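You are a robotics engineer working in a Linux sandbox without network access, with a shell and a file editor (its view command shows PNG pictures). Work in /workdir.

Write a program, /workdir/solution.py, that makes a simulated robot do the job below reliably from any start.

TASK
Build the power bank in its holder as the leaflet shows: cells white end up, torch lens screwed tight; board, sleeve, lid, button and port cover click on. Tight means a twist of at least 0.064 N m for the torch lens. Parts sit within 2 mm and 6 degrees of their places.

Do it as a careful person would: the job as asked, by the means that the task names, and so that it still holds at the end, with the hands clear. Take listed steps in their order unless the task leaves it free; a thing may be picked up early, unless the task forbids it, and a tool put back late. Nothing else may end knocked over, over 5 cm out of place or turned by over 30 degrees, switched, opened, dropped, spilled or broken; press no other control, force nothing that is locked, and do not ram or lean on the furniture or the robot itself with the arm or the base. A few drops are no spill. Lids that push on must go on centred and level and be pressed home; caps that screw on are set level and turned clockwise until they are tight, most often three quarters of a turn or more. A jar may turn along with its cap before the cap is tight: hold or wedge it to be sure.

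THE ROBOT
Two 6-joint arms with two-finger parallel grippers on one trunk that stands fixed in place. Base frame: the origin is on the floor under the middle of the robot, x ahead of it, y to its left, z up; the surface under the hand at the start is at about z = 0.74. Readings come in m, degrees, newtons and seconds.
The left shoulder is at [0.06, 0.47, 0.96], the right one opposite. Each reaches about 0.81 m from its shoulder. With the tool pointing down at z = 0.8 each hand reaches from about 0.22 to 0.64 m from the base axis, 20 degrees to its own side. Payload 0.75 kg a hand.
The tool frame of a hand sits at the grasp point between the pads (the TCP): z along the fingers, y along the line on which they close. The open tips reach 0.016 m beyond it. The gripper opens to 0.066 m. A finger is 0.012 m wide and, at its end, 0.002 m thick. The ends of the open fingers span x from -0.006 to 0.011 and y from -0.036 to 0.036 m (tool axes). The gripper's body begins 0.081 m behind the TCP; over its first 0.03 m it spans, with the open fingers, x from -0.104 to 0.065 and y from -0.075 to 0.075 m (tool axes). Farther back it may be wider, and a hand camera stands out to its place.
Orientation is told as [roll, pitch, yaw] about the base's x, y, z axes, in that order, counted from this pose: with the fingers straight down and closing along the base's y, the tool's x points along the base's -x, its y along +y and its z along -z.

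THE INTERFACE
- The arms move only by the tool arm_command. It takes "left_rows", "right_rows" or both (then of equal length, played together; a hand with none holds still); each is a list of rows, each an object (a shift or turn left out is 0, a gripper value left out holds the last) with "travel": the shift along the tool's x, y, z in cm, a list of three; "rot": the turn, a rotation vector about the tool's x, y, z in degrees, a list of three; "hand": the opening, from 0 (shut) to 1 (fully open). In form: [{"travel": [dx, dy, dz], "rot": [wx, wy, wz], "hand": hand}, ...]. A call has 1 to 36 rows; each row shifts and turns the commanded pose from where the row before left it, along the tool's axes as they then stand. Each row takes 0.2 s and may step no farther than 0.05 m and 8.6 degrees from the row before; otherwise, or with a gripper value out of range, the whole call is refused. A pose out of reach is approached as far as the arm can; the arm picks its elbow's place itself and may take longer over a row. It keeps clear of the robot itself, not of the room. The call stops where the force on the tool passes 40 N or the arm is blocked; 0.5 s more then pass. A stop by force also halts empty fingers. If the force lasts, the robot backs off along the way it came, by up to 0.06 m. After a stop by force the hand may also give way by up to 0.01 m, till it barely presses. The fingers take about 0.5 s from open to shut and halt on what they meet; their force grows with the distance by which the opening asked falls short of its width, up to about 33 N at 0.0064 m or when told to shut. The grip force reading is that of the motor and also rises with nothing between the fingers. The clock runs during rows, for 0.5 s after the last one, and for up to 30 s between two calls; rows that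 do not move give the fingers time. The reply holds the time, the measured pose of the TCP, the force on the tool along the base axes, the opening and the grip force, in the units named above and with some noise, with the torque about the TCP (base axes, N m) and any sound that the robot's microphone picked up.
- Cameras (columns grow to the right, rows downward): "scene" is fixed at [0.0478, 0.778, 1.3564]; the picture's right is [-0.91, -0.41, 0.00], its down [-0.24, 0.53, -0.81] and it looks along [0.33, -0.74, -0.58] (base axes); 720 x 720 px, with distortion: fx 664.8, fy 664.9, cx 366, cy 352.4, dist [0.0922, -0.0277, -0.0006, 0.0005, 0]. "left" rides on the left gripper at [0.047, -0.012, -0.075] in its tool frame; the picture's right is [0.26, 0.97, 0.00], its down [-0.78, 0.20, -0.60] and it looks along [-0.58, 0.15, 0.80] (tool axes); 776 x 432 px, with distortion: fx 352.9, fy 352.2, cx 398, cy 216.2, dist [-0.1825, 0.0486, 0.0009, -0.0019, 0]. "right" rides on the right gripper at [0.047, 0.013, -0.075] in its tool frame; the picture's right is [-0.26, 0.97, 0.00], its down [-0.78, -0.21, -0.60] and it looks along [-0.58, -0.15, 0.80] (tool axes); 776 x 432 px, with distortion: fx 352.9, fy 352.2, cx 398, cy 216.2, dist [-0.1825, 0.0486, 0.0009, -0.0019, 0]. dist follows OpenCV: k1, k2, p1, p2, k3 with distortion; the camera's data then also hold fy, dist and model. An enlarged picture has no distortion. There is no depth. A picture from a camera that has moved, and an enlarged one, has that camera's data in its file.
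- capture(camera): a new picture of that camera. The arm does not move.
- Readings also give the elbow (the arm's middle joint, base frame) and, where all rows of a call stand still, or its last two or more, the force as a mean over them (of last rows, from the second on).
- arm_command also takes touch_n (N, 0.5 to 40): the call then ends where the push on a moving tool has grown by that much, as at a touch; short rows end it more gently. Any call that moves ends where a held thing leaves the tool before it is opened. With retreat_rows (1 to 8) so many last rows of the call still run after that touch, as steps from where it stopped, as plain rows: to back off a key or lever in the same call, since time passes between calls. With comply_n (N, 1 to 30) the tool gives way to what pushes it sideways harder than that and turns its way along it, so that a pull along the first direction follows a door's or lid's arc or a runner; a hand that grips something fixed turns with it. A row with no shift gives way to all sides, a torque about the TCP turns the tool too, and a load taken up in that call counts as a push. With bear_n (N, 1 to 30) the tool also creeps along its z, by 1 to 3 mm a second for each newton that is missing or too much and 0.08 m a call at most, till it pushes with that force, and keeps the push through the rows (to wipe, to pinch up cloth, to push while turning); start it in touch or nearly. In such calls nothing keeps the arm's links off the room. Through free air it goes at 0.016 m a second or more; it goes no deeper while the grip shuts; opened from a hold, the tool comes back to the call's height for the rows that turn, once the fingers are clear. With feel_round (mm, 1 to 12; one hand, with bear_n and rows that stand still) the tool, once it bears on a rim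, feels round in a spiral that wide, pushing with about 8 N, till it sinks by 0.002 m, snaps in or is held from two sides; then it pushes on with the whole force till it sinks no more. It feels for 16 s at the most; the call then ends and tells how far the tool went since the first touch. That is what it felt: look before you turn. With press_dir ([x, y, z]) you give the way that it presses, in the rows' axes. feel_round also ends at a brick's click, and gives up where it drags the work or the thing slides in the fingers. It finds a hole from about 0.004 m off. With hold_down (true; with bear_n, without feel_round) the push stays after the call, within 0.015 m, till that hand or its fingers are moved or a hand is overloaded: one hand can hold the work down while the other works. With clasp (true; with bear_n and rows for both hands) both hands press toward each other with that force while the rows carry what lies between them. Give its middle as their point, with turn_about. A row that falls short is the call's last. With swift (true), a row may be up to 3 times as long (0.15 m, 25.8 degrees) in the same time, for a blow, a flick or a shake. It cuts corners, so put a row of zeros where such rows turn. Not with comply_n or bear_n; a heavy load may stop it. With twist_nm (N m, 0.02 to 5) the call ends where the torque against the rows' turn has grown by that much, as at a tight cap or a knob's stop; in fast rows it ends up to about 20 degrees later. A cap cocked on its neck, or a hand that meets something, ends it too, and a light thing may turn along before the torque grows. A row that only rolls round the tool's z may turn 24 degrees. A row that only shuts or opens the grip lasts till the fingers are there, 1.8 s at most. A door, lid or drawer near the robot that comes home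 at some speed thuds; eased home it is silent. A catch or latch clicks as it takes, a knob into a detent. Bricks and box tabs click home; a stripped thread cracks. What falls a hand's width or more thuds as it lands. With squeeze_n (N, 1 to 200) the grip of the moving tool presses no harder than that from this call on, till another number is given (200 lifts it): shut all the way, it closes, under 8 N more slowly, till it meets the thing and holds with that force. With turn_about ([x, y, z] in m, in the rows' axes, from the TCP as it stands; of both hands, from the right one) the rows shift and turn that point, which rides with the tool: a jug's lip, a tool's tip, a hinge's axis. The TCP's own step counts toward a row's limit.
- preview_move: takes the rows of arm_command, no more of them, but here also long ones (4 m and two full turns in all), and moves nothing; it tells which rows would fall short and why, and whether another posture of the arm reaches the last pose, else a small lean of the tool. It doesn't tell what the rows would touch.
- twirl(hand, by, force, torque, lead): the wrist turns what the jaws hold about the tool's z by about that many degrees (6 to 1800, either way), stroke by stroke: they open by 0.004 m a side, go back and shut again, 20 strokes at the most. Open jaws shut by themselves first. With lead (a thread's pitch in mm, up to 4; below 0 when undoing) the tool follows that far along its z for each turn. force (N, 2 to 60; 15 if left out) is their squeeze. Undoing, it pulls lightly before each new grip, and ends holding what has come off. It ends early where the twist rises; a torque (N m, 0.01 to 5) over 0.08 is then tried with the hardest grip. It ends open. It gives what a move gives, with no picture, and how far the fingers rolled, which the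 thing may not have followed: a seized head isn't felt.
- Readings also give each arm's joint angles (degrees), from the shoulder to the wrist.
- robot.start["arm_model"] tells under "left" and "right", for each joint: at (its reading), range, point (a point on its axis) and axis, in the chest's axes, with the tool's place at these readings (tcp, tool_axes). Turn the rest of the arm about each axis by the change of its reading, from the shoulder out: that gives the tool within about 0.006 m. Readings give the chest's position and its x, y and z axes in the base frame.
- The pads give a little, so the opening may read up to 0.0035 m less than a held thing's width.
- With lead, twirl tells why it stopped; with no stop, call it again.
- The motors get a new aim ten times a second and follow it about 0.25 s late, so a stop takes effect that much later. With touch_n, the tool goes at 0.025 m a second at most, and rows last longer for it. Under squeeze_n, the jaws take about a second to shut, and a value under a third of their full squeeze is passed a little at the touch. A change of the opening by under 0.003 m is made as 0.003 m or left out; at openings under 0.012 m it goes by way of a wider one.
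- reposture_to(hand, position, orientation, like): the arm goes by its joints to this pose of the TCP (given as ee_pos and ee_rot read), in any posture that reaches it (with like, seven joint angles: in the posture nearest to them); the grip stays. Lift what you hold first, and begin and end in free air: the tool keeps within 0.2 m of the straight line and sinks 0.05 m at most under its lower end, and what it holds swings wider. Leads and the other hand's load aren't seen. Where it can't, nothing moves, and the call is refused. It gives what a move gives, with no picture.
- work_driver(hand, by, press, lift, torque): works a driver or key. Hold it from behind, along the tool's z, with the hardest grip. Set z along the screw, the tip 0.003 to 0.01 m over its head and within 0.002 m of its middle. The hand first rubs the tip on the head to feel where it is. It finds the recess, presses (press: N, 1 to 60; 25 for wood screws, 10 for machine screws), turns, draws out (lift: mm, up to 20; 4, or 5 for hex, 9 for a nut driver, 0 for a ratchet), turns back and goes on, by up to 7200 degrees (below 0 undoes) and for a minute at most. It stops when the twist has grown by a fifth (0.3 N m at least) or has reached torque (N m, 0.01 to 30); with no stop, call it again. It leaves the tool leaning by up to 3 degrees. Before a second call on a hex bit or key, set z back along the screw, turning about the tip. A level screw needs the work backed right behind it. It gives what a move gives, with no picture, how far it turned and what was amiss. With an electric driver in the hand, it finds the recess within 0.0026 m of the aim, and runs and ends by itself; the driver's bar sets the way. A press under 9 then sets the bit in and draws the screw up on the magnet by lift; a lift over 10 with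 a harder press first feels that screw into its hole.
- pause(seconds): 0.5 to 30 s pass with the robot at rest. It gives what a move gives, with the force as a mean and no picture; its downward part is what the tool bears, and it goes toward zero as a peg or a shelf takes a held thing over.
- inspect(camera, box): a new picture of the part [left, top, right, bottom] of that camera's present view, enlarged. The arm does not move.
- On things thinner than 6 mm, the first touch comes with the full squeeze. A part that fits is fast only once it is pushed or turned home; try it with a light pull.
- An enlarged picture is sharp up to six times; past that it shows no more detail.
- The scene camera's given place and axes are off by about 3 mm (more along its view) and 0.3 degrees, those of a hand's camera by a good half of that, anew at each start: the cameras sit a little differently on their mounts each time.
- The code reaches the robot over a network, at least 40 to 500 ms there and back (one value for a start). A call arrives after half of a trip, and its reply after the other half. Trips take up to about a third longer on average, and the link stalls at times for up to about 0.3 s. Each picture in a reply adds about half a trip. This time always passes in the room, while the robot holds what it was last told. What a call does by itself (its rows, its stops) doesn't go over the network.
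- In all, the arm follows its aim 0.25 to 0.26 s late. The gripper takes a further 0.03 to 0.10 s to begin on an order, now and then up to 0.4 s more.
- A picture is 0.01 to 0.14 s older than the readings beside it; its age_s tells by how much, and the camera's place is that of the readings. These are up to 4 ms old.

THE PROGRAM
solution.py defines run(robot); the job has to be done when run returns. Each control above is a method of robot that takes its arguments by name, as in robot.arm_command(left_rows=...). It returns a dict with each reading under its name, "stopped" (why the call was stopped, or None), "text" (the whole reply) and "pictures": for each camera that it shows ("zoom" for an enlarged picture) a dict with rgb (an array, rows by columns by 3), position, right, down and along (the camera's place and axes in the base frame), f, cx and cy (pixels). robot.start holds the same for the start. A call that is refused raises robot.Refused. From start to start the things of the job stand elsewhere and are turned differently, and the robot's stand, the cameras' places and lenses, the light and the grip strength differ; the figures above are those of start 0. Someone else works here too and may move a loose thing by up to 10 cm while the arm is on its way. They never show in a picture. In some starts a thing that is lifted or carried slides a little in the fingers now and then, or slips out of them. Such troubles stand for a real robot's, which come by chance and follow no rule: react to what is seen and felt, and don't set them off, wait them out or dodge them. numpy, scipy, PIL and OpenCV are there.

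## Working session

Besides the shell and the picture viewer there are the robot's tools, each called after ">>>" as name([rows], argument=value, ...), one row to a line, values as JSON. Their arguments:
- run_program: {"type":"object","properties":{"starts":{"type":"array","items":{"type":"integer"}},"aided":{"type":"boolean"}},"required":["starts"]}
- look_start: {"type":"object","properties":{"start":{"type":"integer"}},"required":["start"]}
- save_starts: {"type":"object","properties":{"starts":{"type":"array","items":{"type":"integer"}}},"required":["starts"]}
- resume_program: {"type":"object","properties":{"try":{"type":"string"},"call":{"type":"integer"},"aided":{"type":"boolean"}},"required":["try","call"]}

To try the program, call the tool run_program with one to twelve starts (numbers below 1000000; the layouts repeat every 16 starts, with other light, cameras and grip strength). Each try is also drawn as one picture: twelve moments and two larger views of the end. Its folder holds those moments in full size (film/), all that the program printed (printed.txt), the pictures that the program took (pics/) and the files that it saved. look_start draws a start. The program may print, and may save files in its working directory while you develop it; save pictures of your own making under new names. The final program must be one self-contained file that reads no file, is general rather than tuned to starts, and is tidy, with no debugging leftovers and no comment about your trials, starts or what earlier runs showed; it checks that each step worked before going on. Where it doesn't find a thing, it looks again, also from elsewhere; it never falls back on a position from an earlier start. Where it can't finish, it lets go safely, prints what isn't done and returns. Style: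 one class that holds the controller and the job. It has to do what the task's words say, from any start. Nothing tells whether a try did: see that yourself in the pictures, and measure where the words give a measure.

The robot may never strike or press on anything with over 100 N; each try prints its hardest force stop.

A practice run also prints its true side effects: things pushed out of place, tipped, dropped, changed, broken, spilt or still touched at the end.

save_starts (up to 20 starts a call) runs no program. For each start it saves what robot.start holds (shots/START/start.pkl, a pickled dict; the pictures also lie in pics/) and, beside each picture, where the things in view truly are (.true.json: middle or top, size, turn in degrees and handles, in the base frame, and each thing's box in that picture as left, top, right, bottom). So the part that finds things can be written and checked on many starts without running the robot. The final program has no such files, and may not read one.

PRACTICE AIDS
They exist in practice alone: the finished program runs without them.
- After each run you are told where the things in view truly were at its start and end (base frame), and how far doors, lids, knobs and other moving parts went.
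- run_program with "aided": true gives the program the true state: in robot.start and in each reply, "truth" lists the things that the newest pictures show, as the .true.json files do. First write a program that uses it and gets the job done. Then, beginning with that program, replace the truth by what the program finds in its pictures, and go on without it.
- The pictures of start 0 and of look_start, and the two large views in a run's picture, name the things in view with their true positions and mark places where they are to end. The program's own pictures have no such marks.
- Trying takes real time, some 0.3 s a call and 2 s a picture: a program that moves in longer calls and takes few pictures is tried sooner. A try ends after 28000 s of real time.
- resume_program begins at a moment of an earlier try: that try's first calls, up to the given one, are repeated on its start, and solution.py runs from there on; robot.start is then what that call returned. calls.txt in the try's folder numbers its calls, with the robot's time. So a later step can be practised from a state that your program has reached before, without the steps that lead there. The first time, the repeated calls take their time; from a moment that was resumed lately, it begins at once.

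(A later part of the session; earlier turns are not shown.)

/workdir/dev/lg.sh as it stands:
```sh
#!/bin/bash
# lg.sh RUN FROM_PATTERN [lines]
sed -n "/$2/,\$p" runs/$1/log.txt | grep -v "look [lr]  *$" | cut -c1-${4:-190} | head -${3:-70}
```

```bash
cd /workdir; dev/lg.sh 032_start99 "^742 1479s SEC" 150 200
```

```text
742 1479s SEC lens True [0.0 0.0 0.0 0.0 0.0 -0.0]
742 1479s PLAN cover [318.0 113.7 740.3 1.0 -3.7 85.6] left direct cost 3.3 lean 16 at [0.0 0.0 6.9] cpu 0.1
745 1485s look l lid:182/0.99/4 cover?:0/0.00/0 
745 1485s PLAN cover [318.0 113.7 740.3 1.0 -3.7 85.6] left direct cost 3.3 lean 16 at [0.0 0.0 6.9] cpu 0.1
748 1494s look l lid:42/0.69/3 cover:76/1.00/0 
750 1497s look l lid?:0/0.00/0 cover:96/1.00/1 
752 1499s look l cover:68/1.00/1 
754 1504s steer 2 [0.2 1.7 0.2 0.2 0.1 -0.1] [0.5 0.9 0.6 0.2 -0.0 0.2]
755 1505s attach cover width 19.2 27.4
757 1507s look l lid?:0/0.00/0 cover:55/0.80/6 hand[-1.0 -0.4 -1.1 0.0 -0.2 0.0]
   ! 759 ['heard: thud', 'stopped in row 7 (left hand): the held thing left the tool; the commanded pose is now the measured one']
PRINT Trying again: the cover left the fingers.
760 1513s ROUND cover [320.0 112.9 741.1 -0.3 -4.5 90.3]
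763 1518s look l lid:201/0.86/1 
766 1525s look l lid:146/0.66/2 
769 1532s look l lid:212/0.77/2 
772 1539s look l lid:212/0.64/0 
775 1547s look l lid:201/0.76/4 
775 1547s FOUND [314.2 120.9 736.9 -0.6 -0.6 157.2] cpu 2
775 1547s PLAN cover [314.2 120.9 736.9 -0.6 -0.6 157.2] left direct cost 3.7 lean -16 at [0.0 0.0 6.9] cpu 0.1
778 1558s look l lid:165/0.81/5 cover:49/0.92/3 
780 1560s look l lid?:26/0.27/0 cover:68/0.99/5 
782 1562s look l cover:68/0.91/7 
783 1565s steer 1 [-0.8 1.2 -0.7 0.1 0.1 -0.0]
784 1567s attach cover width 19.2 27.3
786 1568s look l lid?:0/0.00/0 cover:53/0.68/4 hand[0.8 -0.4 -1.2 0.5 -1.2 0.6]
790 1580s look l lid:55/0.98/1 cover?:54/0.48/2 hand[0.8 -0.4 -1.2 0.5 -1.2 0.6]
792 1582s look l lid:70/0.99/1 cover?:54/0.39/3 hand[0.8 -0.4 -1.2 0.5 -1.2 0.6]
PRINT Trying again: the cover isn't where it should be.
796 1591s look l lid?:3/1.00/1 cover?:50/0.52/2 hand[0.8 -0.4 -1.2 0.5 -1.2 0.6]
798 1594s look l cover:53/0.81/3 hand[0.8 -0.4 -1.2 0.5 -1.2 0.6]
800 1596s look l cover:55/0.87/6 hand[1.4 -0.9 0.2 1.3 -4.1 1.0]
    f 801 [2.5 -0.7 -2.9 0.2 -0.3 0.0] F [-1.6 3.0 5.7]
    f 802 [3.1 -0.6 -4.4 0.3 -0.4 0.1] F [-0.6 3.5 3.5]
804 1602s look l cover:96/0.97/8 
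804 1602s REL cover [2.5 0.0 -2.8 0.4 -0.1 1.5] 
805 1604s ROUND cover [289.0 62.5 737.2 0.1 0.4 91.5]
808 1612s look l lid:194/0.76/2 
811 1619s look l lid:62/0.73/0 
814 1626s look l lid:119/0.87/0 
817 1633s look l lid:176/0.73/1 
820 1642s look l lid:228/0.68/1 
820 1642s FOUND [288.5 61.5 736.6 -0.7 2.7 91.4] cpu 1
820 1642s PLAN cover [288.5 61.5 736.6 -0.7 2.7 91.4] left direct cost 4.3 lean 32 at [0.0 0.0 6.9] cpu 0.1
823 1651s look l cover:96/0.86/0 
825 1654s look l cover:96/0.93/4 
827 1656s look l cover:96/0.91/11 
829 1660s steer 2 [-2.0 2.0 -1.5 0.5 0.3 -0.1] [-0.9 -0.2 -0.1 -0.2 0.1 -0.1]
830 1662s attach cover width 19.2 26.8
832 1664s look l cover:47/0.87/7 hand[3.5 -0.8 5.2 -0.2 4.1 0.2]
835 1671s look l lid:81/0.88/2 cover:26/0.96/1 hand[3.5 -0.8 5.2 -0.2 4.1 0.2]
837 1673s look l lid:74/0.95/1 cover:27/1.00/1 hand[3.5 -0.8 5.2 -0.2 4.1 0.2]
    f 838 [-0.0 -1.7 -0.6 -0.2 0.4 179.6] F [0.0 0.4 0.8]
    f 839 [-0.8 -1.6 -2.9 -0.6 0.7 -180.0] F [-0.5 0.3 0.3]
   push 26
    p 840 [-1.1 0.6 -2.3] F [-0.2 -0.5 6.8]
    p 841 [-1.2 0.5 -2.7] F [1.9 -2.2 14.2]
    p 842 [-1.1 0.7 -2.1] F [1.1 0.1 3.6]
    f 843 [-1.5 -2.4 -5.0 -0.8 0.8 179.9] F [0.9 -0.5 1.5]
845 1685s look l lid:105/0.88/2 cover:68/0.79/8 
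845 1685s REL cover [-3.4 -1.9 2.2 0.0 -0.4 0.3] 
845 1685s PLAN cover [467.7 30.5 840.8 -0.4 -0.0 -88.8] NONE cpu 1.0
PRINT Trying again: no hand can bring the cover to its place.
846 1688s ROUND cover [469.6 27.2 840.6 0.0 0.0 -89.1]
849 1696s look l lid:219/0.75/1 
851 1698s look l lid:210/0.80/1 
853 1701s look l lid:224/0.58/2 
855 1703s look l lid:217/0.81/0 
857 1706s look l lid:234/0.75/2 
857 1706s FOUND [467.5 30.4 842.5 -0.7 -3.6 -88.7] cpu 1
857 1706s PLAN cover [467.5 30.4 842.5 -0.7 -3.6 -88.7] left direct cost 5.4 lean 32 at [0.0 0.0 6.9] cpu 0.1
861 1717s look l lid:125/0.92/3 cover:96/0.98/2 
863 1719s look l lid:107/0.94/1 cover:96/0.98/1 
868 1730s steer 5 [-0.2 -0.2 -0.9 0.1 0.1 -0.1] [-0.1 -0.5 0.2 0.0 0.1 -0.3]
869 1732s attach cover width 28.3 26.6
871 1733s look l lid:93/0.94/1 cover:77/0.94/8 hand[0.1 -0.2 -1.0 0.1 0.0 1.1]
874 1737s look l lid:96/0.98/3 cover:78/0.97/1 hand[0.1 -0.2 -1.0 0.1 0.0 1.1]
876 1739s look l lid:96/0.96/0 cover:77/0.95/1 hand[0.1 -0.2 -1.0 0.1 0.0 1.1]
    f 877 [1.3 -0.9 4.1 0.0 -0.0 -0.1] F [-1.3 -0.3 4.3]
    f 878 [1.3 -1.3 4.2 -0.1 -0.1 -0.3] F [-3.4 3.1 5.6]
    f 879 [-0.5 0.7 3.9 0.0 -0.1 0.1] F [-2.4 3.2 5.4]
    f 880 [-0.1 0.2 4.0 0.2 0.1 -0.1] F [-3.6 3.6 5.3]
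   push 9
    p 881 [-0.4 -0.3 -0.4] F [1.8 -1.7 12.2]
    p 882 [-0.2 0.1 0.1] F [-1.2 1.5 4.7]
884 1752s look l lid:95/0.94/3 cover:67/0.93/1 hand[0.1 -0.2 -1.0 0.1 0.0 1.1]
    f 885 [1.2 -0.1 3.9 -0.2 -0.1 -0.2] F [-1.6 1.5 5.7]
    f 886 [-0.1 -0.8 4.0 -0.2 0.0 -0.0] F [0.1 -0.2 3.9]
    f 887 [-0.4 -0.5 3.8 0.0 0.0 0.1] F [-2.4 2.8 5.5]
   push 26
    p 888 [0.2 -0.5 -0.2] F [1.6 -4.1 9.3]
    p 889 [-0.2 -0.7 -0.5] F [3.0 -7.0 13.9]
    p 890 [-0.7 -0.6 -1.2] F [3.0 -3.6 19.8]
    p 891 [-1.0 -0.9 -1.6] F [2.3 -2.7 25.3]
    p 892 [-0.4 -0.3 -0.0] F [-0.5 1.7 6.7]
894 1768s look l lid:97/0.97/1 cover:67/0.96/1 hand[0.1 -0.2 -1.0 0.1 0.0 1.1]
    f 895 [0.2 0.0 3.8 -0.1 -0.1 0.1] F [-0.6 0.1 5.7]
   push 26
    p 896 [-0.1 -0.3 -0.5] F [1.5 -3.3 12.0]
    p 897 [-0.6 -0.4 -0.9] F [0.5 -0.1 14.7]
    p 898 [-0.7 -0.5 -1.2] F [2.1 -3.7 18.5]
    p 899 [-0.6 -0.6 -1.5] F [4.6 -7.2 27.8]
    p 900 [-0.2 0.4 0.0] F [1.2 -1.1 4.7]
902 1779s look l lid:97/0.97/2 cover:69/0.97/2 hand[0.1 -0.2 -1.0 0.1 0.0 1.1]
    f 903 [-0.6 -0.3 3.7 -0.2 0.1 0.0] F [-2.9 3.5 4.6]
   push 26
    p 904 [-0.0 -0.3 -0.4] F [1.3 -3.0 9.5]
    p 905 [-0.3 -0.3 -0.8] F [4.2 -5.0 14.9]
    p 906 [-0.5 -0.6 -1.1] F [3.9 -4.8 20.2]
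    p 907 [-0.8 -0.9 -1.2] F [2.9 -2.3 24.3]
    p 908 [-0.1 -0.1 -0.0] F [-1.1 1.9 5.4]
910 1790s look l lid:96/0.96/1 cover:68/0.97/1 hand[0.1 -0.2 -1.0 0.1 0.0 1.1]
    f 911 [-0.3 1.3 3.8 -0.2 0.0 0.2] F [-1.6 2.0 4.2]
   push 26
    p 912 [0.0 -0.4 -0.5] F [3.2 -4.3 11.2]
    p 913 [-0.4 -0.6 -1.0] F [2.2 -1.9 14.1]
    p 914 [-0.6 -0.8 -1.3] F [4.6 -7.1 21.1]
    p 915 [-0.8 -0.9 -1.5] F [2.7 -3.3 24.5]
    p 916 [-0.3 0.1 -0.2] F [1.4 -1.4 5.2]
918 1801s look l lid:95/0.99/0 cover:68/1.00/2 hand[0.1 -0.2 -1.0 0.1 0.0 1.1]
    f 919 [-1.8 0.4 3.6 -0.3 0.0 0.1] F [-1.5 2.1 3.8]
    f 920 [-1.3 1.0 3.7 0.0 0.2 0.2] F [-2.4 2.9 4.9]
922 1807s look l lid:95/0.97/2 cover:69/1.00/2 hand[0.1 -0.2 -1.0 0.1 0.0 1.1]
    f 923 [-0.2 0.4 3.5 -0.1 0.2 -0.2] F [-2.6 3.7 5.6]
   push 26
    p 924 [0.1 -0.4 -0.4] F [1.6 -2.4 12.1]
    p 925 [-0.5 -0.2 -0.8] F [0.2 0.1 15.9]
    p 926 [-0.6 -0.4 -1.1] F [1.7 -1.1 21.9]
    p 927 [-0.8 -0.6 -1.5] F [2.1 -3.3 27.5]
    p 928 [-0.3 0.5 -0.0] F [-2.6 4.1 3.8]
930 1818s look l lid:94/0.96/0 cover:70/0.91/3 hand[0.1 -0.2 -1.0 0.1 0.0 1.1]
    f 931 [-0.1 0.5 3.5 -0.1 -0.1 0.1] F [-2.8 2.8 5.0]
    f 932 [-0.2 0.8 3.4 0.2 0.2 0.3] F [-2.3 3.2 6.3]
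    f 933 [0.3 -0.3 3.4 -0.1 -0.1 -0.1] F [-1.9 3.6 4.8]
935 1826s look l lid:98/0.97/1 cover:68/0.96/3 hand[0.1 -0.2 -1.0 0.1 0.0 1.1]
    f 936 [0.5 -1.0 3.3 0.0 0.3 -0.1] F [-3.2 4.7 5.8]
   push 26
    p 937 [-0.0 -0.4 -0.5] F [1.1 -3.1 11.3]
    p 938 [-0.3 -0.6 -0.7] F [1.2 0.1 14.4]
    p 939 [-0.5 -0.7 -1.1] F [2.1 -2.4 20.2]
    p 940 [-0.7 -0.7 -1.2] F [2.9 -3.6 27.4]
    p 941 [-0.3 0.4 0.2] F [-3.0 3.5 2.7]
    f 942 [0.4 -1.9 3.9 -0.3 0.3 0.0] F [-1.8 3.3 0.7]
944 1839s look l lid:117/0.98/1 cover:96/1.00/6 
944 1839s REL cover [-0.3 -2.2 3.6 0.1 -0.1 0.4] 
947 1847s look l lid:119/0.71/2 cover:96/0.98/9 
949 1851s steer 1 [0.3 -0.5 0.8 -0.2 0.0 -0.2]
   push 26
    p 951 [-0.2 -0.0 -0.1] F [2.2 -2.4 11.2]
    p 952 [-0.5 -0.0 -0.4] F [3.7 -4.8 15.0]
```

View /workdir/runs/032_start99/film.png

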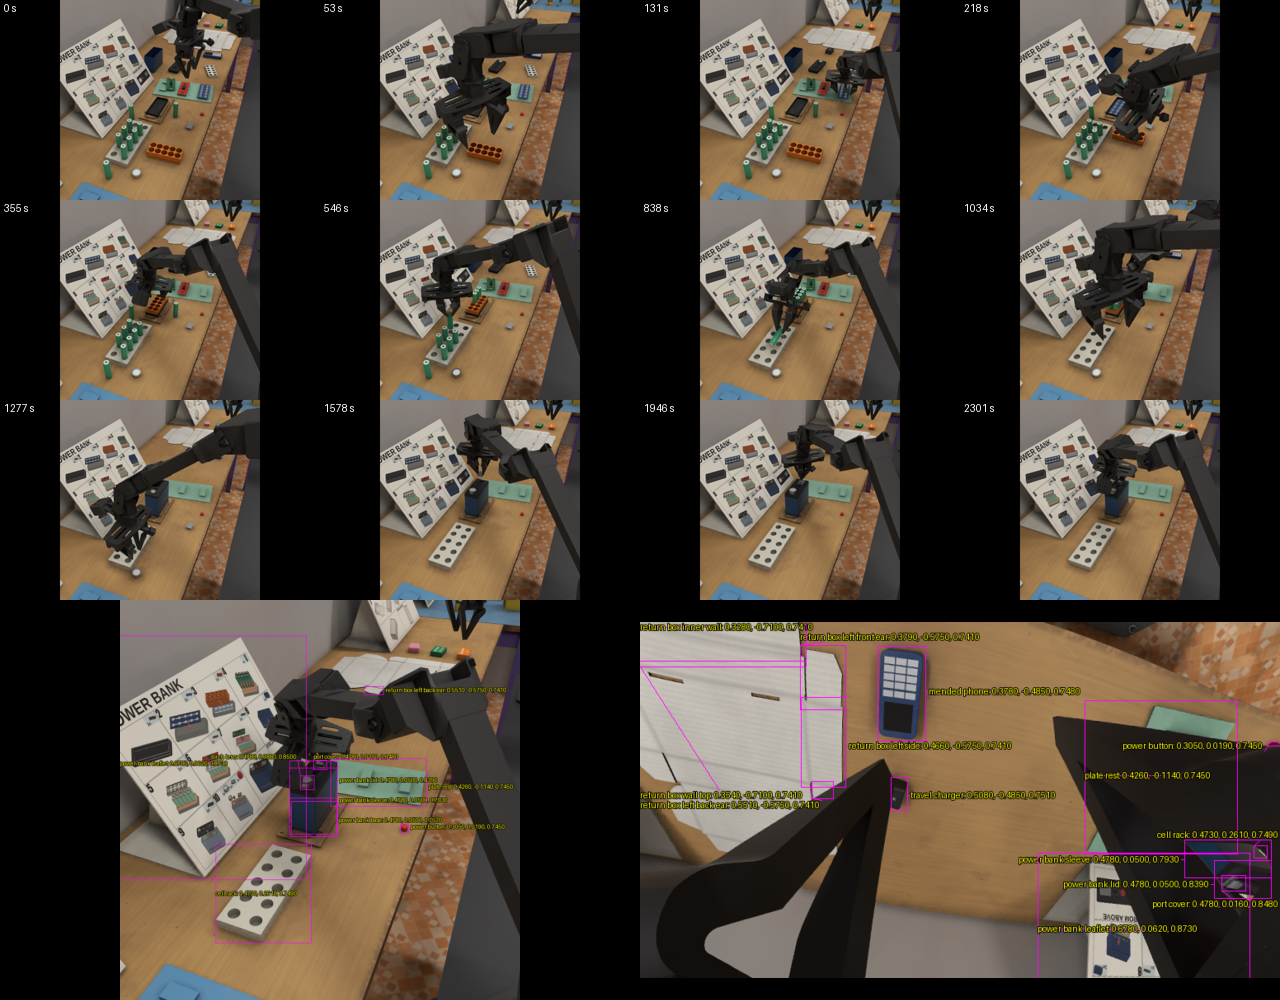

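```bash
cd /workdir; cat dev/show.py | head -50; python3 dev/show.py runs/032_start99 750 752 780 782 825 827 861 863 -k 2 -s 1
```

```text
import sys; sys.path.insert(0,'/workdir/dev')
from core import *
import argparse
ap=argparse.ArgumentParser(); ap.add_argument('run'); ap.add_argument('n',nargs='*',type=int); ap.add_argument('-s',type=float,default=1); ap.add_argument('-c',type=int,nargs=4); ap.add_argument('-k',type=int,default=2); ap.add_argument('-p',action='store_true'); ap.add_argument('-o',default='a')
a=ap.parse_args(); V=views_of(a.run)
if not a.n: print(list(V)); sys.exit()
ims=[]
for n in a.n:
    n=min(V,key=lambda m:abs(m-n)); v,th=open_view(V[n]); ims.append(overlay(v,[] if a.p else th,a.s,a.c,'%d %s'%(n,v.name)))
save(mont(ims,min(a.k,len(ims))),'/workdir/dev/v/%s.png'%a.o)
```

View /workdir/dev/v/a.png

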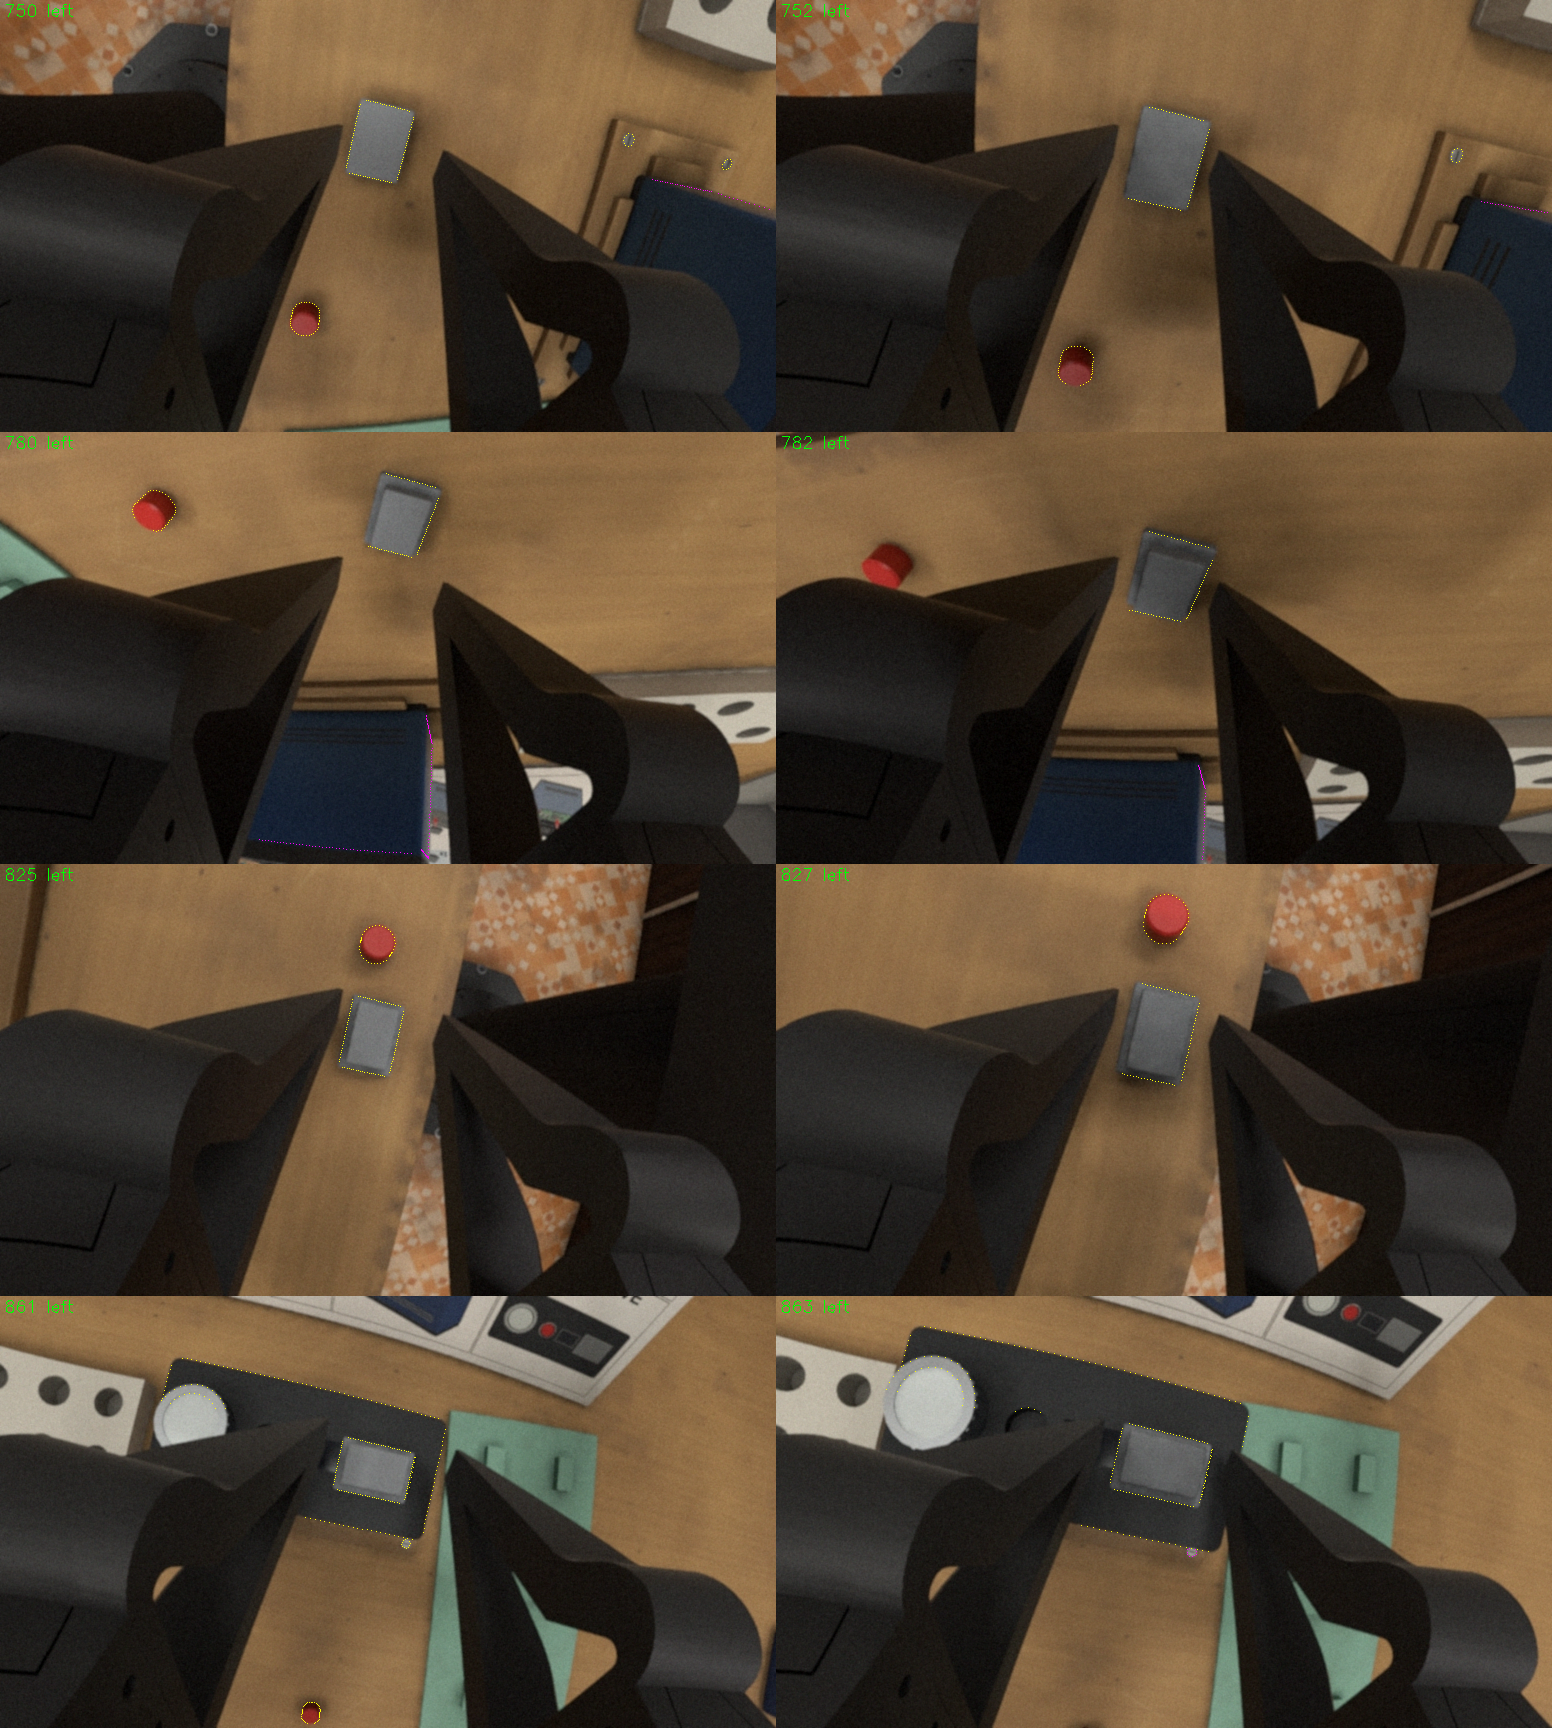

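```bash
cd /workdir; for d in runs/0{2[5-9],3}*_start*; do [ -f $d/log.txt ] || continue; grep -A40 "left the fingers" $d/log.txt | grep -E "left the fingers|FOUND" | grep -A1 -E "the (blue|deep|shallow|red|board|sleeve|lid|lens|cover|button) left" | grep -v "^--" | sed "s/ cpu.*//; s/PRINT Trying again: //" | paste - - | sed "s|^|$(basename $d) |"; done; echo; cat runs/0{2[5-9],3}*_start*/printed.txt | grep "left the fingers" | sort | uniq -c; ls -d runs/0{2[5-9],3}*_start* | wc -l
```

```text
026_start29 the blue left the fingers.	    raise RuntimeError(f"the {arm.held.kind} left the fingers")
026_start29 RuntimeError: the blue left the fingers	
027_start32 the lens left the fingers.	    raise RuntimeError(f"the {arm.held.kind} left the fingers")
027_start32 RuntimeError: the lens left the fingers	
027_start35 the lens left the fingers.	    raise RuntimeError(f"the {arm.held.kind} left the fingers")
027_start35 RuntimeError: the lens left the fingers	
027_start36 the lens left the fingers.	    raise RuntimeError(f"the {arm.held.kind} left the fingers")
027_start36 RuntimeError: the lens left the fingers	
027_start38 the lens left the fingers.	    raise RuntimeError(f"the {arm.held.kind} left the fingers")
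027_start38 RuntimeError: the lens left the fingers	
027_start40 the lens left the fingers.	    raise RuntimeError(f"the {arm.held.kind} left the fingers")
027_start40 RuntimeError: the lens left the fingers	
027_start41 the sleeve left the fingers.	
028_start52 the shallow left the fingers.	544 916s FOUND [404.5 -372.5 739.9 -0.1 -0.0 70.8]
028_start54 the deep left the fingers.	109 240s FOUND [369.9 138.9 739.7 -0.3 0.0 27.9]
028_start57 the sleeve left the fingers.	676 1124s NOT FOUND 
031_start81 the red left the fingers.	544 882s FOUND [489.6 -61.6 750.5 -0.1 0.3 86.7]
031_start81 the sleeve left the fingers.	709 1199s NOT FOUND 
031_start88 the sleeve left the fingers.	734 1148s FOUND [614.8 -449.6 739.8 -0.0 0.1 60.9]
032_start106 the cover left the fingers.	799 1480s FOUND [579.6 81.4 845.4 -0.2 4.1 -56.6]
032_start99 the deep left the fingers.	147 303s FOUND [381.4 166.7 739.8 -0.3 0.2 12.3]
032_start99 the cover left the fingers.	775 1547s FOUND [314.2 120.9 736.9 -0.6 -0.6 157.2]

      1 Trying again: the blue left the fingers.
     15 Trying again: the cell left the fingers.
      2 Trying again: the cover left the fingers.
      2 Trying again: the deep left the fingers.
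      5 Trying again: the lens left the fingers.
      1 Trying again: the red left the fingers.
      1 Trying again: the shallow left the fingers.
      4 Trying again: the sleeve left the fingers.
69
```

```bash
cd /workdir; cat src/e_find.py; cat src/c_vision.py
```

```text
# ---------------------------------------------------------------- finding things by colour

TABLE = 0.74
PLAN_STEP = 0.002
PLAN = np.stack(np.meshgrid(np.arange(0.12, 0.86, PLAN_STEP), np.arange(-0.64, 0.64, PLAN_STEP), indexing="ij"), -1)

# Log brightness, red over green and green over blue, against the table's wood, with their tolerances.
COLOURS = {
    "wood": ((-0.1, 0.0, 0.0), (0.3, 0.055, 0.075)),
    "blue": ((-0.3, -0.53, -0.78), (0.35, 0.12, 0.14)),
    "red": ((-0.3, 0.73, -0.25), (0.4, 0.2, 0.16)),
    "orange": ((-0.4, 0.36, 0.35), (0.7, 0.14, 0.22)),
    "green": ((-0.5, -0.82, -0.08), (0.45, 0.2, 0.12)),
    "white": ((0.55, -0.24, -0.35), (0.2, 0.08, 0.08)),
    "pale": ((0.25, -0.23, -0.31), (0.25, 0.07, 0.08)),
    "grey": ((0.0, -0.28, -0.45), (0.25, 0.07, 0.09)),
    "navy": ((-1.1, -0.42, -0.65), (0.5, 0.17, 0.17)),
    "black": ((-1.1, -0.25, -0.41), (0.4, 0.1, 0.11)),
}


def wood_colour(views):
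    """The log colour of the table, which fills most of the upper part of these pictures."""
    level = np.log(np.vstack([view.rgb[:140:3, ::3].reshape(-1, 3) for view in views]) + 8.0)
    wood = np.log([158, 125, 84])
    for width in (0.2, 0.1, 0.06):
        hue = np.diff(level - wood, axis=1)
        near = (np.abs(hue) < width).all(1) & (np.abs((level - wood).mean(1)) < 0.6)
        if near.any():
            wood = np.median(level[near], axis=0)
    return wood


def colour_match(view, colour):
    """For each pixel that the fingers leave free, how well it has the colour (0 to 1)."""
    if view.tones is None:
        coarse = np.stack(np.meshgrid(np.arange(2, view.size[0], 4.0), np.arange(2, view.size[1], 4.0)), -1)
        hidden = blocked(to_rays(view, coarse).reshape(-1, 3), np.zeros(3), view.screens).reshape(coarse.shape[:2])
        level = np.log(cv2.GaussianBlur(view.rgb.astype(np.float32), (0, 0), 0.7) + 8) - view.wood
        tones = np.dstack([level.mean(-1), -np.diff(level, axis=-1)])
        tones[cv2.resize(hidden.astype(np.uint8), tuple(map(int, view.size))) > 0] = 2
        view.tones = np.clip(np.round(tones * 64) + 128, 0, 255).astype(np.uint8)
    centre, tolerance = COLOURS[colour]
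    table = ((((np.arange(256)[:, None] - 128) / 64 - centre) / tolerance) ** 2).astype(np.float32)
    distance = cv2.transform(cv2.LUT(view.tones, table[None]), np.ones((1, 3), np.float32))
    return 1 / (1 + (distance / 5) ** 2)


def from_above(view, colour, height):
    """The colour's match over the plan of the table, for what lies at a height above it."""
    coarse = PLAN[1::5, 1::5] + PLAN_STEP
    pixels = project(view, np.dstack([coarse, np.full(coarse.shape[:2], TABLE + height)])).astype(np.float32)
    pixels = cv2.resize(pixels, (5 * pixels.shape[1], 5 * pixels.shape[0]))[:PLAN.shape[0], :PLAN.shape[1]]
    return cv2.remap(colour_match(view, colour), pixels, None, cv2.INTER_LINEAR, borderMode=cv2.BORDER_CONSTANT, borderValue=0)


def stencil(length, width, yaw, sign):
    """Weights over the plan's grid that count for an oblong (a disc where both sizes are equal) and against its surroundings."""
    radius = int(np.hypot(length + 12, width + 12) * MM / PLAN_STEP / 2) + 1
    steps = np.arange(-radius, radius + 1) * PLAN_STEP / MM
    xy = np.stack(np.meshgrid(steps, steps, indexing="ij"), -1) @ rot_z(yaw)[:2, :2]
    outside = np.linalg.norm(xy, axis=-1) - length / 2 if length == width else (np.abs(xy) - (length / 2, width / 2)).max(-1)

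    def within(distance):
        return np.clip(0.5 - distance * MM / PLAN_STEP, 0, 1)

    body = within(outside) - sign.hollow * within(outside + 4)
    against = [within(outside - 6) - within(outside)]
    if sign.dots:
        against.append(within(np.linalg.norm(xy[:, :, None] - HOLES, axis=-1).min(-1) - sign.dots / 2))
        body -= against[-1]
    return (body / body.sum() - sum(0.6 * part / part.sum() for part in against)).astype(np.float32)


def patches(view, sign, most):
    """The places and turns at which a picture best shows a sign."""
    layers = [from_above(view, colour, height * MM) for colour, height, _, _ in sign.patches]
    rows, columns = np.nonzero(layers[0] > 0.5)
    if len(rows) < 5:
        return []
    box = np.s_[max(rows.min() - 40, 0):rows.max() + 40, max(columns.min() - 40, 0):columns.max() + 40]
    yaws = [0.0] if all(length == width for _, _, length, width in sign.patches) else np.arange(0, np.pi, 10 * DEG)
    scores = np.array([np.mean([cv2.filter2D(layer[box], -1, stencil(length, width, yaw, sign), borderType=cv2.BORDER_CONSTANT)
                                for layer, (_, _, length, width) in zip(layers, sign.patches)], axis=0) for yaw in yaws])
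    best, found = scores.max(0), []
    while len(found) < most and best.max() > 0.25:
        at = np.unravel_index(best.argmax(), best.shape)
        found.append(Record(score=best[at], place=PLAN[box][at], yaw=yaws[scores[(slice(None),) + at].argmax()]))
        best[np.linalg.norm(PLAN[box] - found[-1].place, axis=-1) < 0.75 * sign.patches[0][3] * MM] = 0
    return found


def sign(*patches, foot=0.0, rise=1.5, tilt=1.0, hollow=False, dots=0):
    """How a thing shows from above: (colour, height, length, width) of its patches, and how it may stand, in mm and degrees."""
    return Record(patches=patches, hollow=hollow, dots=dots, foot=TABLE + foot * MM, spread=spread_of((30, 30, rise), (tilt, tilt, 8)))


SIGNS = {
    "deep": sign(("orange", 24, 107, 44), ("orange", 0, 107, 44)),
    "blue": sign(("blue", 12, 106, 43), foot=11, rise=5),
    "red": sign(("red", 12, 100, 38), foot=11, rise=5),
    "holder": sign(("black", 14, 111, 48), rise=0.1, tilt=0.1),
    "shallow": sign(("white", 10, 107, 44), dots=10),
    "rack": sign(("pale", 17, 184, 76), rise=0.3, tilt=0.3),
    "sleeve": sign(("navy", 79, 114, 51), ("navy", 4, 114, 51), hollow=True),
    "lid": sign(("black", 13, 114, 51)),
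    "board": sign(("green", 9, 96, 38), foot=3, rise=4, tilt=3),
    "cell": sign(("white", 67, 14, 14), ("green", 45, 18, 18), ("green", 28, 18, 18), foot=2, rise=2.5, tilt=0.7),
    "lens": sign(("white", 12, 22, 22)),
    "button": sign(("red", 7, 13, 13)),
    "cover": sign(("grey", 8, 28, 20)),
}

ROOM_STEP = 0.003
ROOM = np.stack(np.meshgrid(*[np.arange(-40, 41)] * 2, np.arange(1, 40), indexing="ij"), -1) * ROOM_STEP
LYING = pose(rot_y(np.pi / 2), (-0.0325, 0, 0.009))
UPENDED = pose(rot_y(np.pi), (0, 0, 0.0646))


def pointing(axes):
    """Rotations that turn z into the given directions and keep y level."""
    level = unit(np.cross(UP, axes) + (0, 1e-9, 0))
    return np.stack([np.cross(level, axes), level, axes], -1)


def best_rod(volume):
    """The score, middle and direction of the cell that best fills what scores high in a volume over the ROOM's grid."""
    random = np.random.default_rng(0)
    inside = np.vstack([raised(np.vstack([circles(12, count=6)[0], (0, 0)]), z) for z in np.linspace(-28, 28, 9)]) * MM
    smooth = uniform_filter(volume, 4)
    middles = ROOM.reshape(-1, 3)[np.argsort(-smooth.ravel())[:600]]
    axes = np.zeros_like(middles)
    for shift, turn in zip(np.geomspace(0.005, 0.0005, 10), np.r_[1, np.geomspace(0.3, 0.015, 9)]):
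        picks = random.integers(len(middles), size=3000)
        middles, axes = middles[picks] + shift * random.normal(size=(3000, 3)), unit(axes[picks] + turn * random.normal(size=(3000, 3)))
        points = middles[:, None] + np.einsum("hij,pj->hpi", pointing(axes), inside)
        scores = map_coordinates(volume, np.moveaxis(points - ROOM[0, 0, 0], -1, 0) / ROOM_STEP, order=1, cval=-1).mean(1)
        best = np.argsort(-scores)[:60]
        middles, axes = middles[best], axes[best]
    return scores.max(), middles[0], axes[0]


def whiteness(view, where, others):
    """How much a picture shows the top of a cell as its white end; None if it doesn't show it."""
    ring = apply(where, raised(circles(11, count=12)[0], KINDS["cell"].size[2] + 0.5) * MM)
    pixels = project(view, ring)
    if unit(view.pose[:3, 3] - ring[0]) @ where[:3, 2] < 0.3 or not in_picture(view, pixels).all() or out_of_sight(view, ring, others).any():
        return None
    return np.median((np.log(sample(view.rgb, pixels) + 8.0) - view.wood).mean(1))

# ---------------------------------------------------------------- fitting shapes to pictures

EDGE_NOISE, EDGE_BLOAT = 0.7, 0.25
WIDE_SEARCH = 0.008


def make_view(picture, screens):
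    """A picture with the solids (camera axes) that block its sight."""
    rgb = np.ascontiguousarray(picture["rgb"], np.uint8)
    return Record(rgb=rgb, f=np.array([picture["f"], picture.get("fy", picture["f"])]),
                  centre=np.array([picture["cx"], picture["cy"]]), dist=np.array(picture.get("dist", np.zeros(5)), float),
                  size=np.array(rgb.shape[1::-1]), pose=None, screens=screens, tones=None)


def to_pixels(view, local):
    """Pixels of points in the camera's axes; those outside the lens's field land far outside the picture."""
    xy = local[..., :2] / np.maximum(local[..., 2:], 1e-4)
    x, y = xy[..., 0], xy[..., 1]
    k1, k2, p1, p2, k3 = view.dist
    r = np.minimum(x * x + y * y, 3.0)
    gain = 1 + r * (k1 + r * (k2 + r * k3))
    bent = np.stack([x * gain + 2 * p1 * x * y + p2 * (r + 2 * x * x), y * gain + p1 * (r + 2 * y * y) + 2 * p2 * x * y], -1)
    return np.clip(bent * view.f + view.centre, -9999, 9999)


def to_rays(view, pixels):
    """The directions of pixels in the camera's axes."""
    rays = np.concatenate([(pixels - view.centre) / view.f, np.ones(pixels.shape[:-1] + (1,))], -1)
    for _ in range(12):
        rays[..., :2] += (pixels - to_pixels(view, rays)) / view.f
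    return unit(rays)


def project(view, points):
    return to_pixels(view, apply(inverse(view.pose), points))


def in_picture(view, pixels, border=2):
    return ((pixels >= border) & (pixels <= view.size - 1 - border)).all(-1)


def sample(image, pixels):
    flat = pixels.reshape(-1, 2).astype(np.float32)
    columns = 512
    grid = np.zeros((-(-len(flat) // columns) * columns or columns, 2), np.float32)
    grid[:len(flat)] = flat
    out = cv2.remap(image, grid.reshape(-1, columns, 2), None, cv2.INTER_LINEAR, borderMode=cv2.BORDER_REPLICATE)
    return out.reshape(len(grid), -1)[:len(flat)].reshape(pixels.shape[:-1] + image.shape[2:])


def placed_solids(body, grow=0.0):
    R, p = body.pose[:3, :3], body.pose[:3, 3]
    return [(s.normals @ R.T, s.offsets + grow + s.normals @ R.T @ p) for s in body.shape if s.kind == "solid"]


def clearance(points, solids):
    """About how far the nearest point stays from the solids; below 0 where one is inside."""
    return min([(points @ normals.T - offsets).max(1).min() for normals, offsets in solids], default=1.0)


def blocked(points, eye, solids):
    """Whether the line from each point to the eye passes through one of the convex solids."""
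    hidden = np.zeros(len(points), bool)
    for normals, offsets in solids:
        start, end = points @ normals.T - offsets, normals @ eye - offsets
        near = ~((start > 0) & (end > 0)).any(1) & ~hidden
        if near.any():
            start = start[near]
            with np.errstate(divide="ignore", invalid="ignore"):
                t = start / (start - end)
            hidden[near] = np.where(start > 0, t, 0).max(1) < np.where(end > 0, t, 1).min(1)
    return hidden


def out_of_sight(view, points, solids):
    return blocked(points, view.pose[:3, 3], solids) | blocked(apply(inverse(view.pose), points), np.zeros(3), view.screens)


def outline(view, body):
    """The points of a body's edges that show, with their pixels, outward directions and tints.

    The body's others are the solids that may hide it, and its green ones those against which a green edge can't be told.
    """
    eye = apply(inverse(body.pose), view.pose[:3, 3])
    found = []
    for number, piece in enumerate(body.shape):
        if piece.kind == "edge":
            sight = unit(eye - piece.point)
            facing, other = (sight * piece.face).sum(1) > 0.04, (sight * piece.other).sum(1) > 0
            for crease, tint in enumerate(piece.tints):
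                rows = np.flatnonzero(facing & (other == bool(crease)))
                if tint is not None and len(rows):
                    found.append((piece.point[rows], piece.out[rows], np.cross(piece.face[rows], piece.out[rows]), tint, number, rows))
        elif piece.kind == "flank":
            toward = raised((eye - piece.axis)[:, :2], 0)
            cosine = np.minimum(piece.radius / np.linalg.norm(toward, axis=1, keepdims=True), 1)
            for sign in (1, -1):
                out = unit(toward) * cosine + sign * np.cross(UP, unit(toward)) * np.sqrt(1 - cosine ** 2)
                rows = np.flatnonzero((cosine[:, 0] < 0.8) & ((out * np.sign(piece.axis))[:, :2] > -0.05).all(1))
                if len(rows):
                    found.append(((piece.axis + piece.radius * out)[rows], out[rows], np.tile(UP, (len(rows), 1)), piece.tints[0], number, rows))
    if not found:
        return None
    local, out, along = (np.vstack([f[k] for f in found]) for k in range(3))
    tint = np.vstack([np.tile(f[3], (len(f[0]), 1)) for f in found]).astype(np.float32)
    piece = np.concatenate([np.full(len(f[0]), f[4]) for f in found])
    row = np.concatenate([f[5] for f in found])
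    points = apply(body.pose, local)
    pixels = project(view, points)
    keep = ~blocked(points, view.pose[:3, 3], placed_solids(body, -0.2 * MM))
    whole = keep.sum()
    keep &= in_picture(view, pixels, 4)
    keep[keep] = ~out_of_sight(view, points[keep], body.others)
    green = keep & (tint == GREEN).all(1)
    keep[green] = ~blocked(2 * points[green] - view.pose[:3, 3], view.pose[:3, 3], body.green)
    if not keep.any():
        return None
    local, out, along, pixels = local[keep], out[keep], along[keep], pixels[keep]
    tangent = unit(project(view, apply(body.pose, local + 1e-5 * along)) - pixels)
    normal = np.c_[-tangent[:, 1], tangent[:, 0]]
    normal *= np.sign((normal * (project(view, apply(body.pose, local + 1e-5 * out)) - pixels)).sum(1))[:, None]
    return Record(local=local, pixels=pixels, normal=normal, tint=tint[keep], piece=piece[keep], row=row[keep], out=out, whole=whole)


def find_edges(view, edges, reach):
    """How far along its normal each edge truly lies, in pixels, and how sure that is (0 to 1)."""
    steps = np.arange(-np.ceil(reach) - 2, np.ceil(reach) + 2.1, 0.5)
    tangent = np.c_[-edges.normal[:, 1], edges.normal[:, 0]]
    line = edges.pixels[:, None] + steps[:, None] * edges.normal[:, None]
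    profile = sum(sample(view.rgb, line + k * tangent[:, None]).astype(np.float32) for k in (-1, 0, 1)) / 3
    level = (np.log(profile + 12) * edges.tint[:, None]).sum(-1)
    drop = level[:, :-4] - level[:, 4:]
    drop = np.where((edges.tint == EITHER).all(1, keepdims=True), np.abs(drop), drop)
    peak = (drop[:, 1:-1] >= drop[:, :-2]) & (drop[:, 1:-1] > drop[:, 2:])
    merit = np.where(peak, np.sqrt(np.clip(drop[:, 1:-1], 0, 0.6)), 0) * np.exp(-0.5 * (steps[3:-3] / (0.7 * reach)) ** 2)
    rows = np.arange(len(profile))
    best = merit.argmax(1) + 1
    change = profile[:, :-4] - profile[:, 4:]
    slope = (change * change[rows, best][:, None]).sum(-1)
    around = np.clip(best[:, None] + np.arange(-1, 2), 1, slope.shape[1] - 2)
    top = around[rows, slope[rows[:, None], around].argmax(1)]
    a, b, c = (slope[rows, top + k] for k in (-1, 0, 1))
    offset = steps[top + 2] + 0.5 * np.clip(0.5 * (c - a) / np.maximum(2 * b - a - c, 1e-6), -1, 1)
    return offset, np.clip((drop[rows, best] - 0.03) / 0.07, 0, 1) * (merit.max(1) > 0)


def edge_motion(view, points, normal):
    """How each edge moves along its normal, in pixels, as its point shifts along the outer axes."""
    pixels = project(view, points)
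    return np.stack([((project(view, points + 1e-6 * e) - pixels) * normal).sum(1) * 1e6 for e in np.eye(3)], 1)


def fit(view, body, expected, spread, reaches=(5, 3, 2)):
    """Moves a body from where it stands till its edges lie on those in the picture.

    Gives its pose and covariance, how many edge points are in sight and the share of them that was found.
    """
    body = changed(body)
    firmness = np.linalg.inv(spread)
    for reach in reaches:
        edges = outline(view, body)
        if edges is None:
            return Record(pose=expected, twist=np.zeros(6), surprise=0.0, spread=spread, count=0, whole=1, share=0.0)
        offset, sure = find_edges(view, edges, reach)
        goal = (edges.pixels * edges.normal).sum(1) + offset
        groups = (edges.piece[:, None] == np.unique(edges.piece)).astype(float)
        bloat = np.zeros(groups.shape[1])
        for scale in (0.6 * reach, 0.4 * reach, 0.3 * reach):
            points = apply(body.pose, edges.local)
            miss = goal - (project(view, points) * edges.normal).sum(1)
            motion = edge_motion(view, points, edges.normal)
            J = np.c_[motion, np.cross(points - body.pose[:3, 3], motion)]
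            for _ in range(2):
                left = miss - groups @ bloat
                weight = sure / (1 + (left / scale) ** 2) ** 2 / EDGE_NOISE ** 2
                hold = weight @ groups + 1 / EDGE_BLOAT ** 2
                bloat = (weight * miss) @ groups / hold
            shared = (J * weight[:, None]).T @ groups
            H = (J * weight[:, None]).T @ J - (shared / hold) @ shared.T + firmness
            pull = J.T @ (weight * miss) - shared @ bloat + firmness @ difference(expected, body.pose)
            body.pose = nudged(body.pose, np.linalg.solve(H, pull))
    twist = difference(body.pose, expected)
    return Record(pose=body.pose, twist=twist, surprise=twist @ firmness @ twist, spread=np.linalg.inv(H), count=len(left),
                  whole=edges.whole, share=((sure > 0.3) & (np.abs(left) < 1.0)).mean())


def shift_scores(view, edges, radius):
    """How well the edges lie on the picture's for each shift of up to radius pixels."""
    pixels = np.round(edges.pixels).astype(int)
    low, high = np.maximum(pixels.min(0) - radius - 5, 0), pixels.max(0) + radius + 6
    logs = np.log(view.rgb[low[1]:high[1], low[0]:high[0]] + np.float32(12))
    score = np.zeros((2 * radius + 1, 2 * radius + 1), np.float32)
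    for tint in np.unique(edges.tint, axis=0):
        level = cv2.GaussianBlur(cv2.transform(logs, tint[None]), (0, 0), 0.8)
        dx, dy = cv2.Sobel(level, cv2.CV_32F, 1, 0) / 8, cv2.Sobel(level, cv2.CV_32F, 0, 1) / 8
        soft = np.sqrt(dx ** 2 + dy ** 2 + 0.04 ** 2)
        slope = cv2.copyMakeBorder(cv2.GaussianBlur(cv2.merge([dx / soft, dy / soft]), (0, 0), 1.5), *[radius] * 4, cv2.BORDER_CONSTANT, value=0)
        rows = (edges.tint == tint).all(1)
        for (u, v), normal in zip(pixels[rows] - low, edges.normal[rows].astype(np.float32)):
            rise = slope[v:v + 2 * radius + 1, u:u + 2 * radius + 1] @ normal
            score += np.abs(rise) if tuple(tint) == EITHER else -rise
    return score / (len(pixels) + 5)


def rough_fits(view, body, spread):
    """The few poses, within the given spread, at which the body's edges lie about on those in the picture."""
    variances, axes = np.linalg.eigh(spread[3:, 3:])
    turn, along = np.sqrt(variances[2]), spread[:, 3:] @ axes[:, 2]
    steps = int(2.2 * turn / (4 * DEG))
    rest = spread - np.outer(along, along) / (turn ** 2 + (2 * DEG) ** 2)
    peaks = []
    for angle in np.arange(-steps, steps + 1) * 4 * DEG:
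        guess = changed(body, pose=nudged(body.pose, along / turn ** 2 * angle))
        edges = outline(view, guess)
        if edges is None:
            continue
        middle = apply(guess.pose, edges.local.mean(0))
        J = edge_motion(view, np.array([middle, middle]), np.eye(2)) @ lever(guess.pose[:3, 3], middle)[:3]
        scatter = J @ rest @ J.T + np.eye(2)
        radius = int(min(3.5 * np.sqrt(np.linalg.eigvalsh(scatter)[1]), 90))
        if radius < 6 and not steps:
            break
        shifts = np.stack(np.meshgrid(*[np.arange(-radius, radius + 1.0)] * 2), -1)
        surprise = (shifts @ np.linalg.inv(scatter) * shifts).sum(-1) + (angle / turn) ** 2
        score = shift_scores(view, edges, radius) * np.exp(-0.02 * surprise)
        for _ in range(3 if np.trace(spread[:3, :3]) > WIDE_SEARCH ** 2 else 1):
            shift = shifts.reshape(-1, 2)[score.argmax()]
            peaks.append((score.max(), nudged(guess.pose, rest @ J.T @ np.linalg.solve(scatter, shift))))
            score[np.linalg.norm(shifts - shift, axis=-1) < 8] = -1
    poses = []
    for score, T in sorted(peaks, key=lambda peak: -peak[0]):
        if score > 0.65 * max(peak[0] for peak in peaks) and all(np.linalg.norm((T - P)[:3, 3]) > WIDE_SEARCH for P in poses):
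            poses.append(T)
    return poses[:3] or [body.pose]


# ---------------------------------------------------------------- the gripper

TIP = 0.016
TIP_MIDDLE = np.array([0.0025, 0.0, TIP])
TIP_HALF_WIDTH = 0.0055
FULL_OPENING = 0.066


def finger_solids(opening, grow=1.5 * MM):
    """Each finger as two convex solids in the tool's axes."""
    solids = []
    for sign in (1, -1):
        for planes in (
                [((0, 0, 1), (0, 0, TIP)), ((0, 0, -1), (0, 0, -0.081)),
                 ((0, -1, -0.07), (0, 1.0 * MM, TIP)), ((0, 1, 0.45), (0, 1.2 * MM, TIP)), ((0, 1, 0), (0, 0.026, 0)),
                 ((1, 0, 0.30), (0.008, 0, TIP)), ((-1, 0, 0.30), (-0.003, 0, TIP))],
                [((0, 0, 1), (0, 0, -0.038)), ((0, 0, -1), (0, 0, -0.081)), ((0, -1, 0), (0, 0.009, 0)),
                 ((0, 1, 0), (0, 0.026, 0)), ((1, 0, 0), (0.032, 0, 0)), ((1, 0, 0.9), (0.024, 0, -0.038)),
                 ((-1, 0, 0), (-0.030, 0, 0))]):
            normals = unit([n for n, _ in planes]) * (1, sign, 1)
            points = (np.array([p for _, p in planes]) + (0, opening / 2, 0)) * (1, sign, 1)
            solids.append((normals, (normals * points).sum(1) + grow))
    return solids


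def finger_screens(opening, mount):
    return [(n @ mount[:3, :3], d - n @ mount[:3, 3]) for n, d in finger_solids(opening)]


def finger_points(opening):
    points = []
    for back in (0, 0.004, 0.009, 0.015, 0.023, 0.032, 0.043, 0.055, 0.07, 0.085):
        half, thick = min(TIP_HALF_WIDTH + 0.29 * back + 0.008 * (back > 0.06), 0.031), min(0.002 + 0.42 * back, 0.026)
        points += [(TIP_MIDDLE[0] + x * half, side * (opening / 2 + y), TIP - back)
                   for x in (-1, 0, 1) for y in (0, thick) for side in (1, -1)]
    return np.array(points)


def grid_points(xs, ys, zs):
    return np.stack(np.meshgrid(xs, ys, zs), -1).reshape(-1, 3) * MM


BODY_POINTS = np.vstack([
    grid_points((-25, 0, 25), np.linspace(-76, 76, 11), (-81, -112)),
    grid_points((36, 52, 68), (-30, -15, 0, 15, 30), (-70, -88, -106)),
    grid_points((-50, -68, -86, -104), (-24, -8, 8, 24), (-102,)),
    grid_points((-115,), (-24, -8, 8, 24), (-125, -150, -175)),
    grid_points((-45, 45), (-40, 0, 40), (-130, -165, -200, -240))])
```

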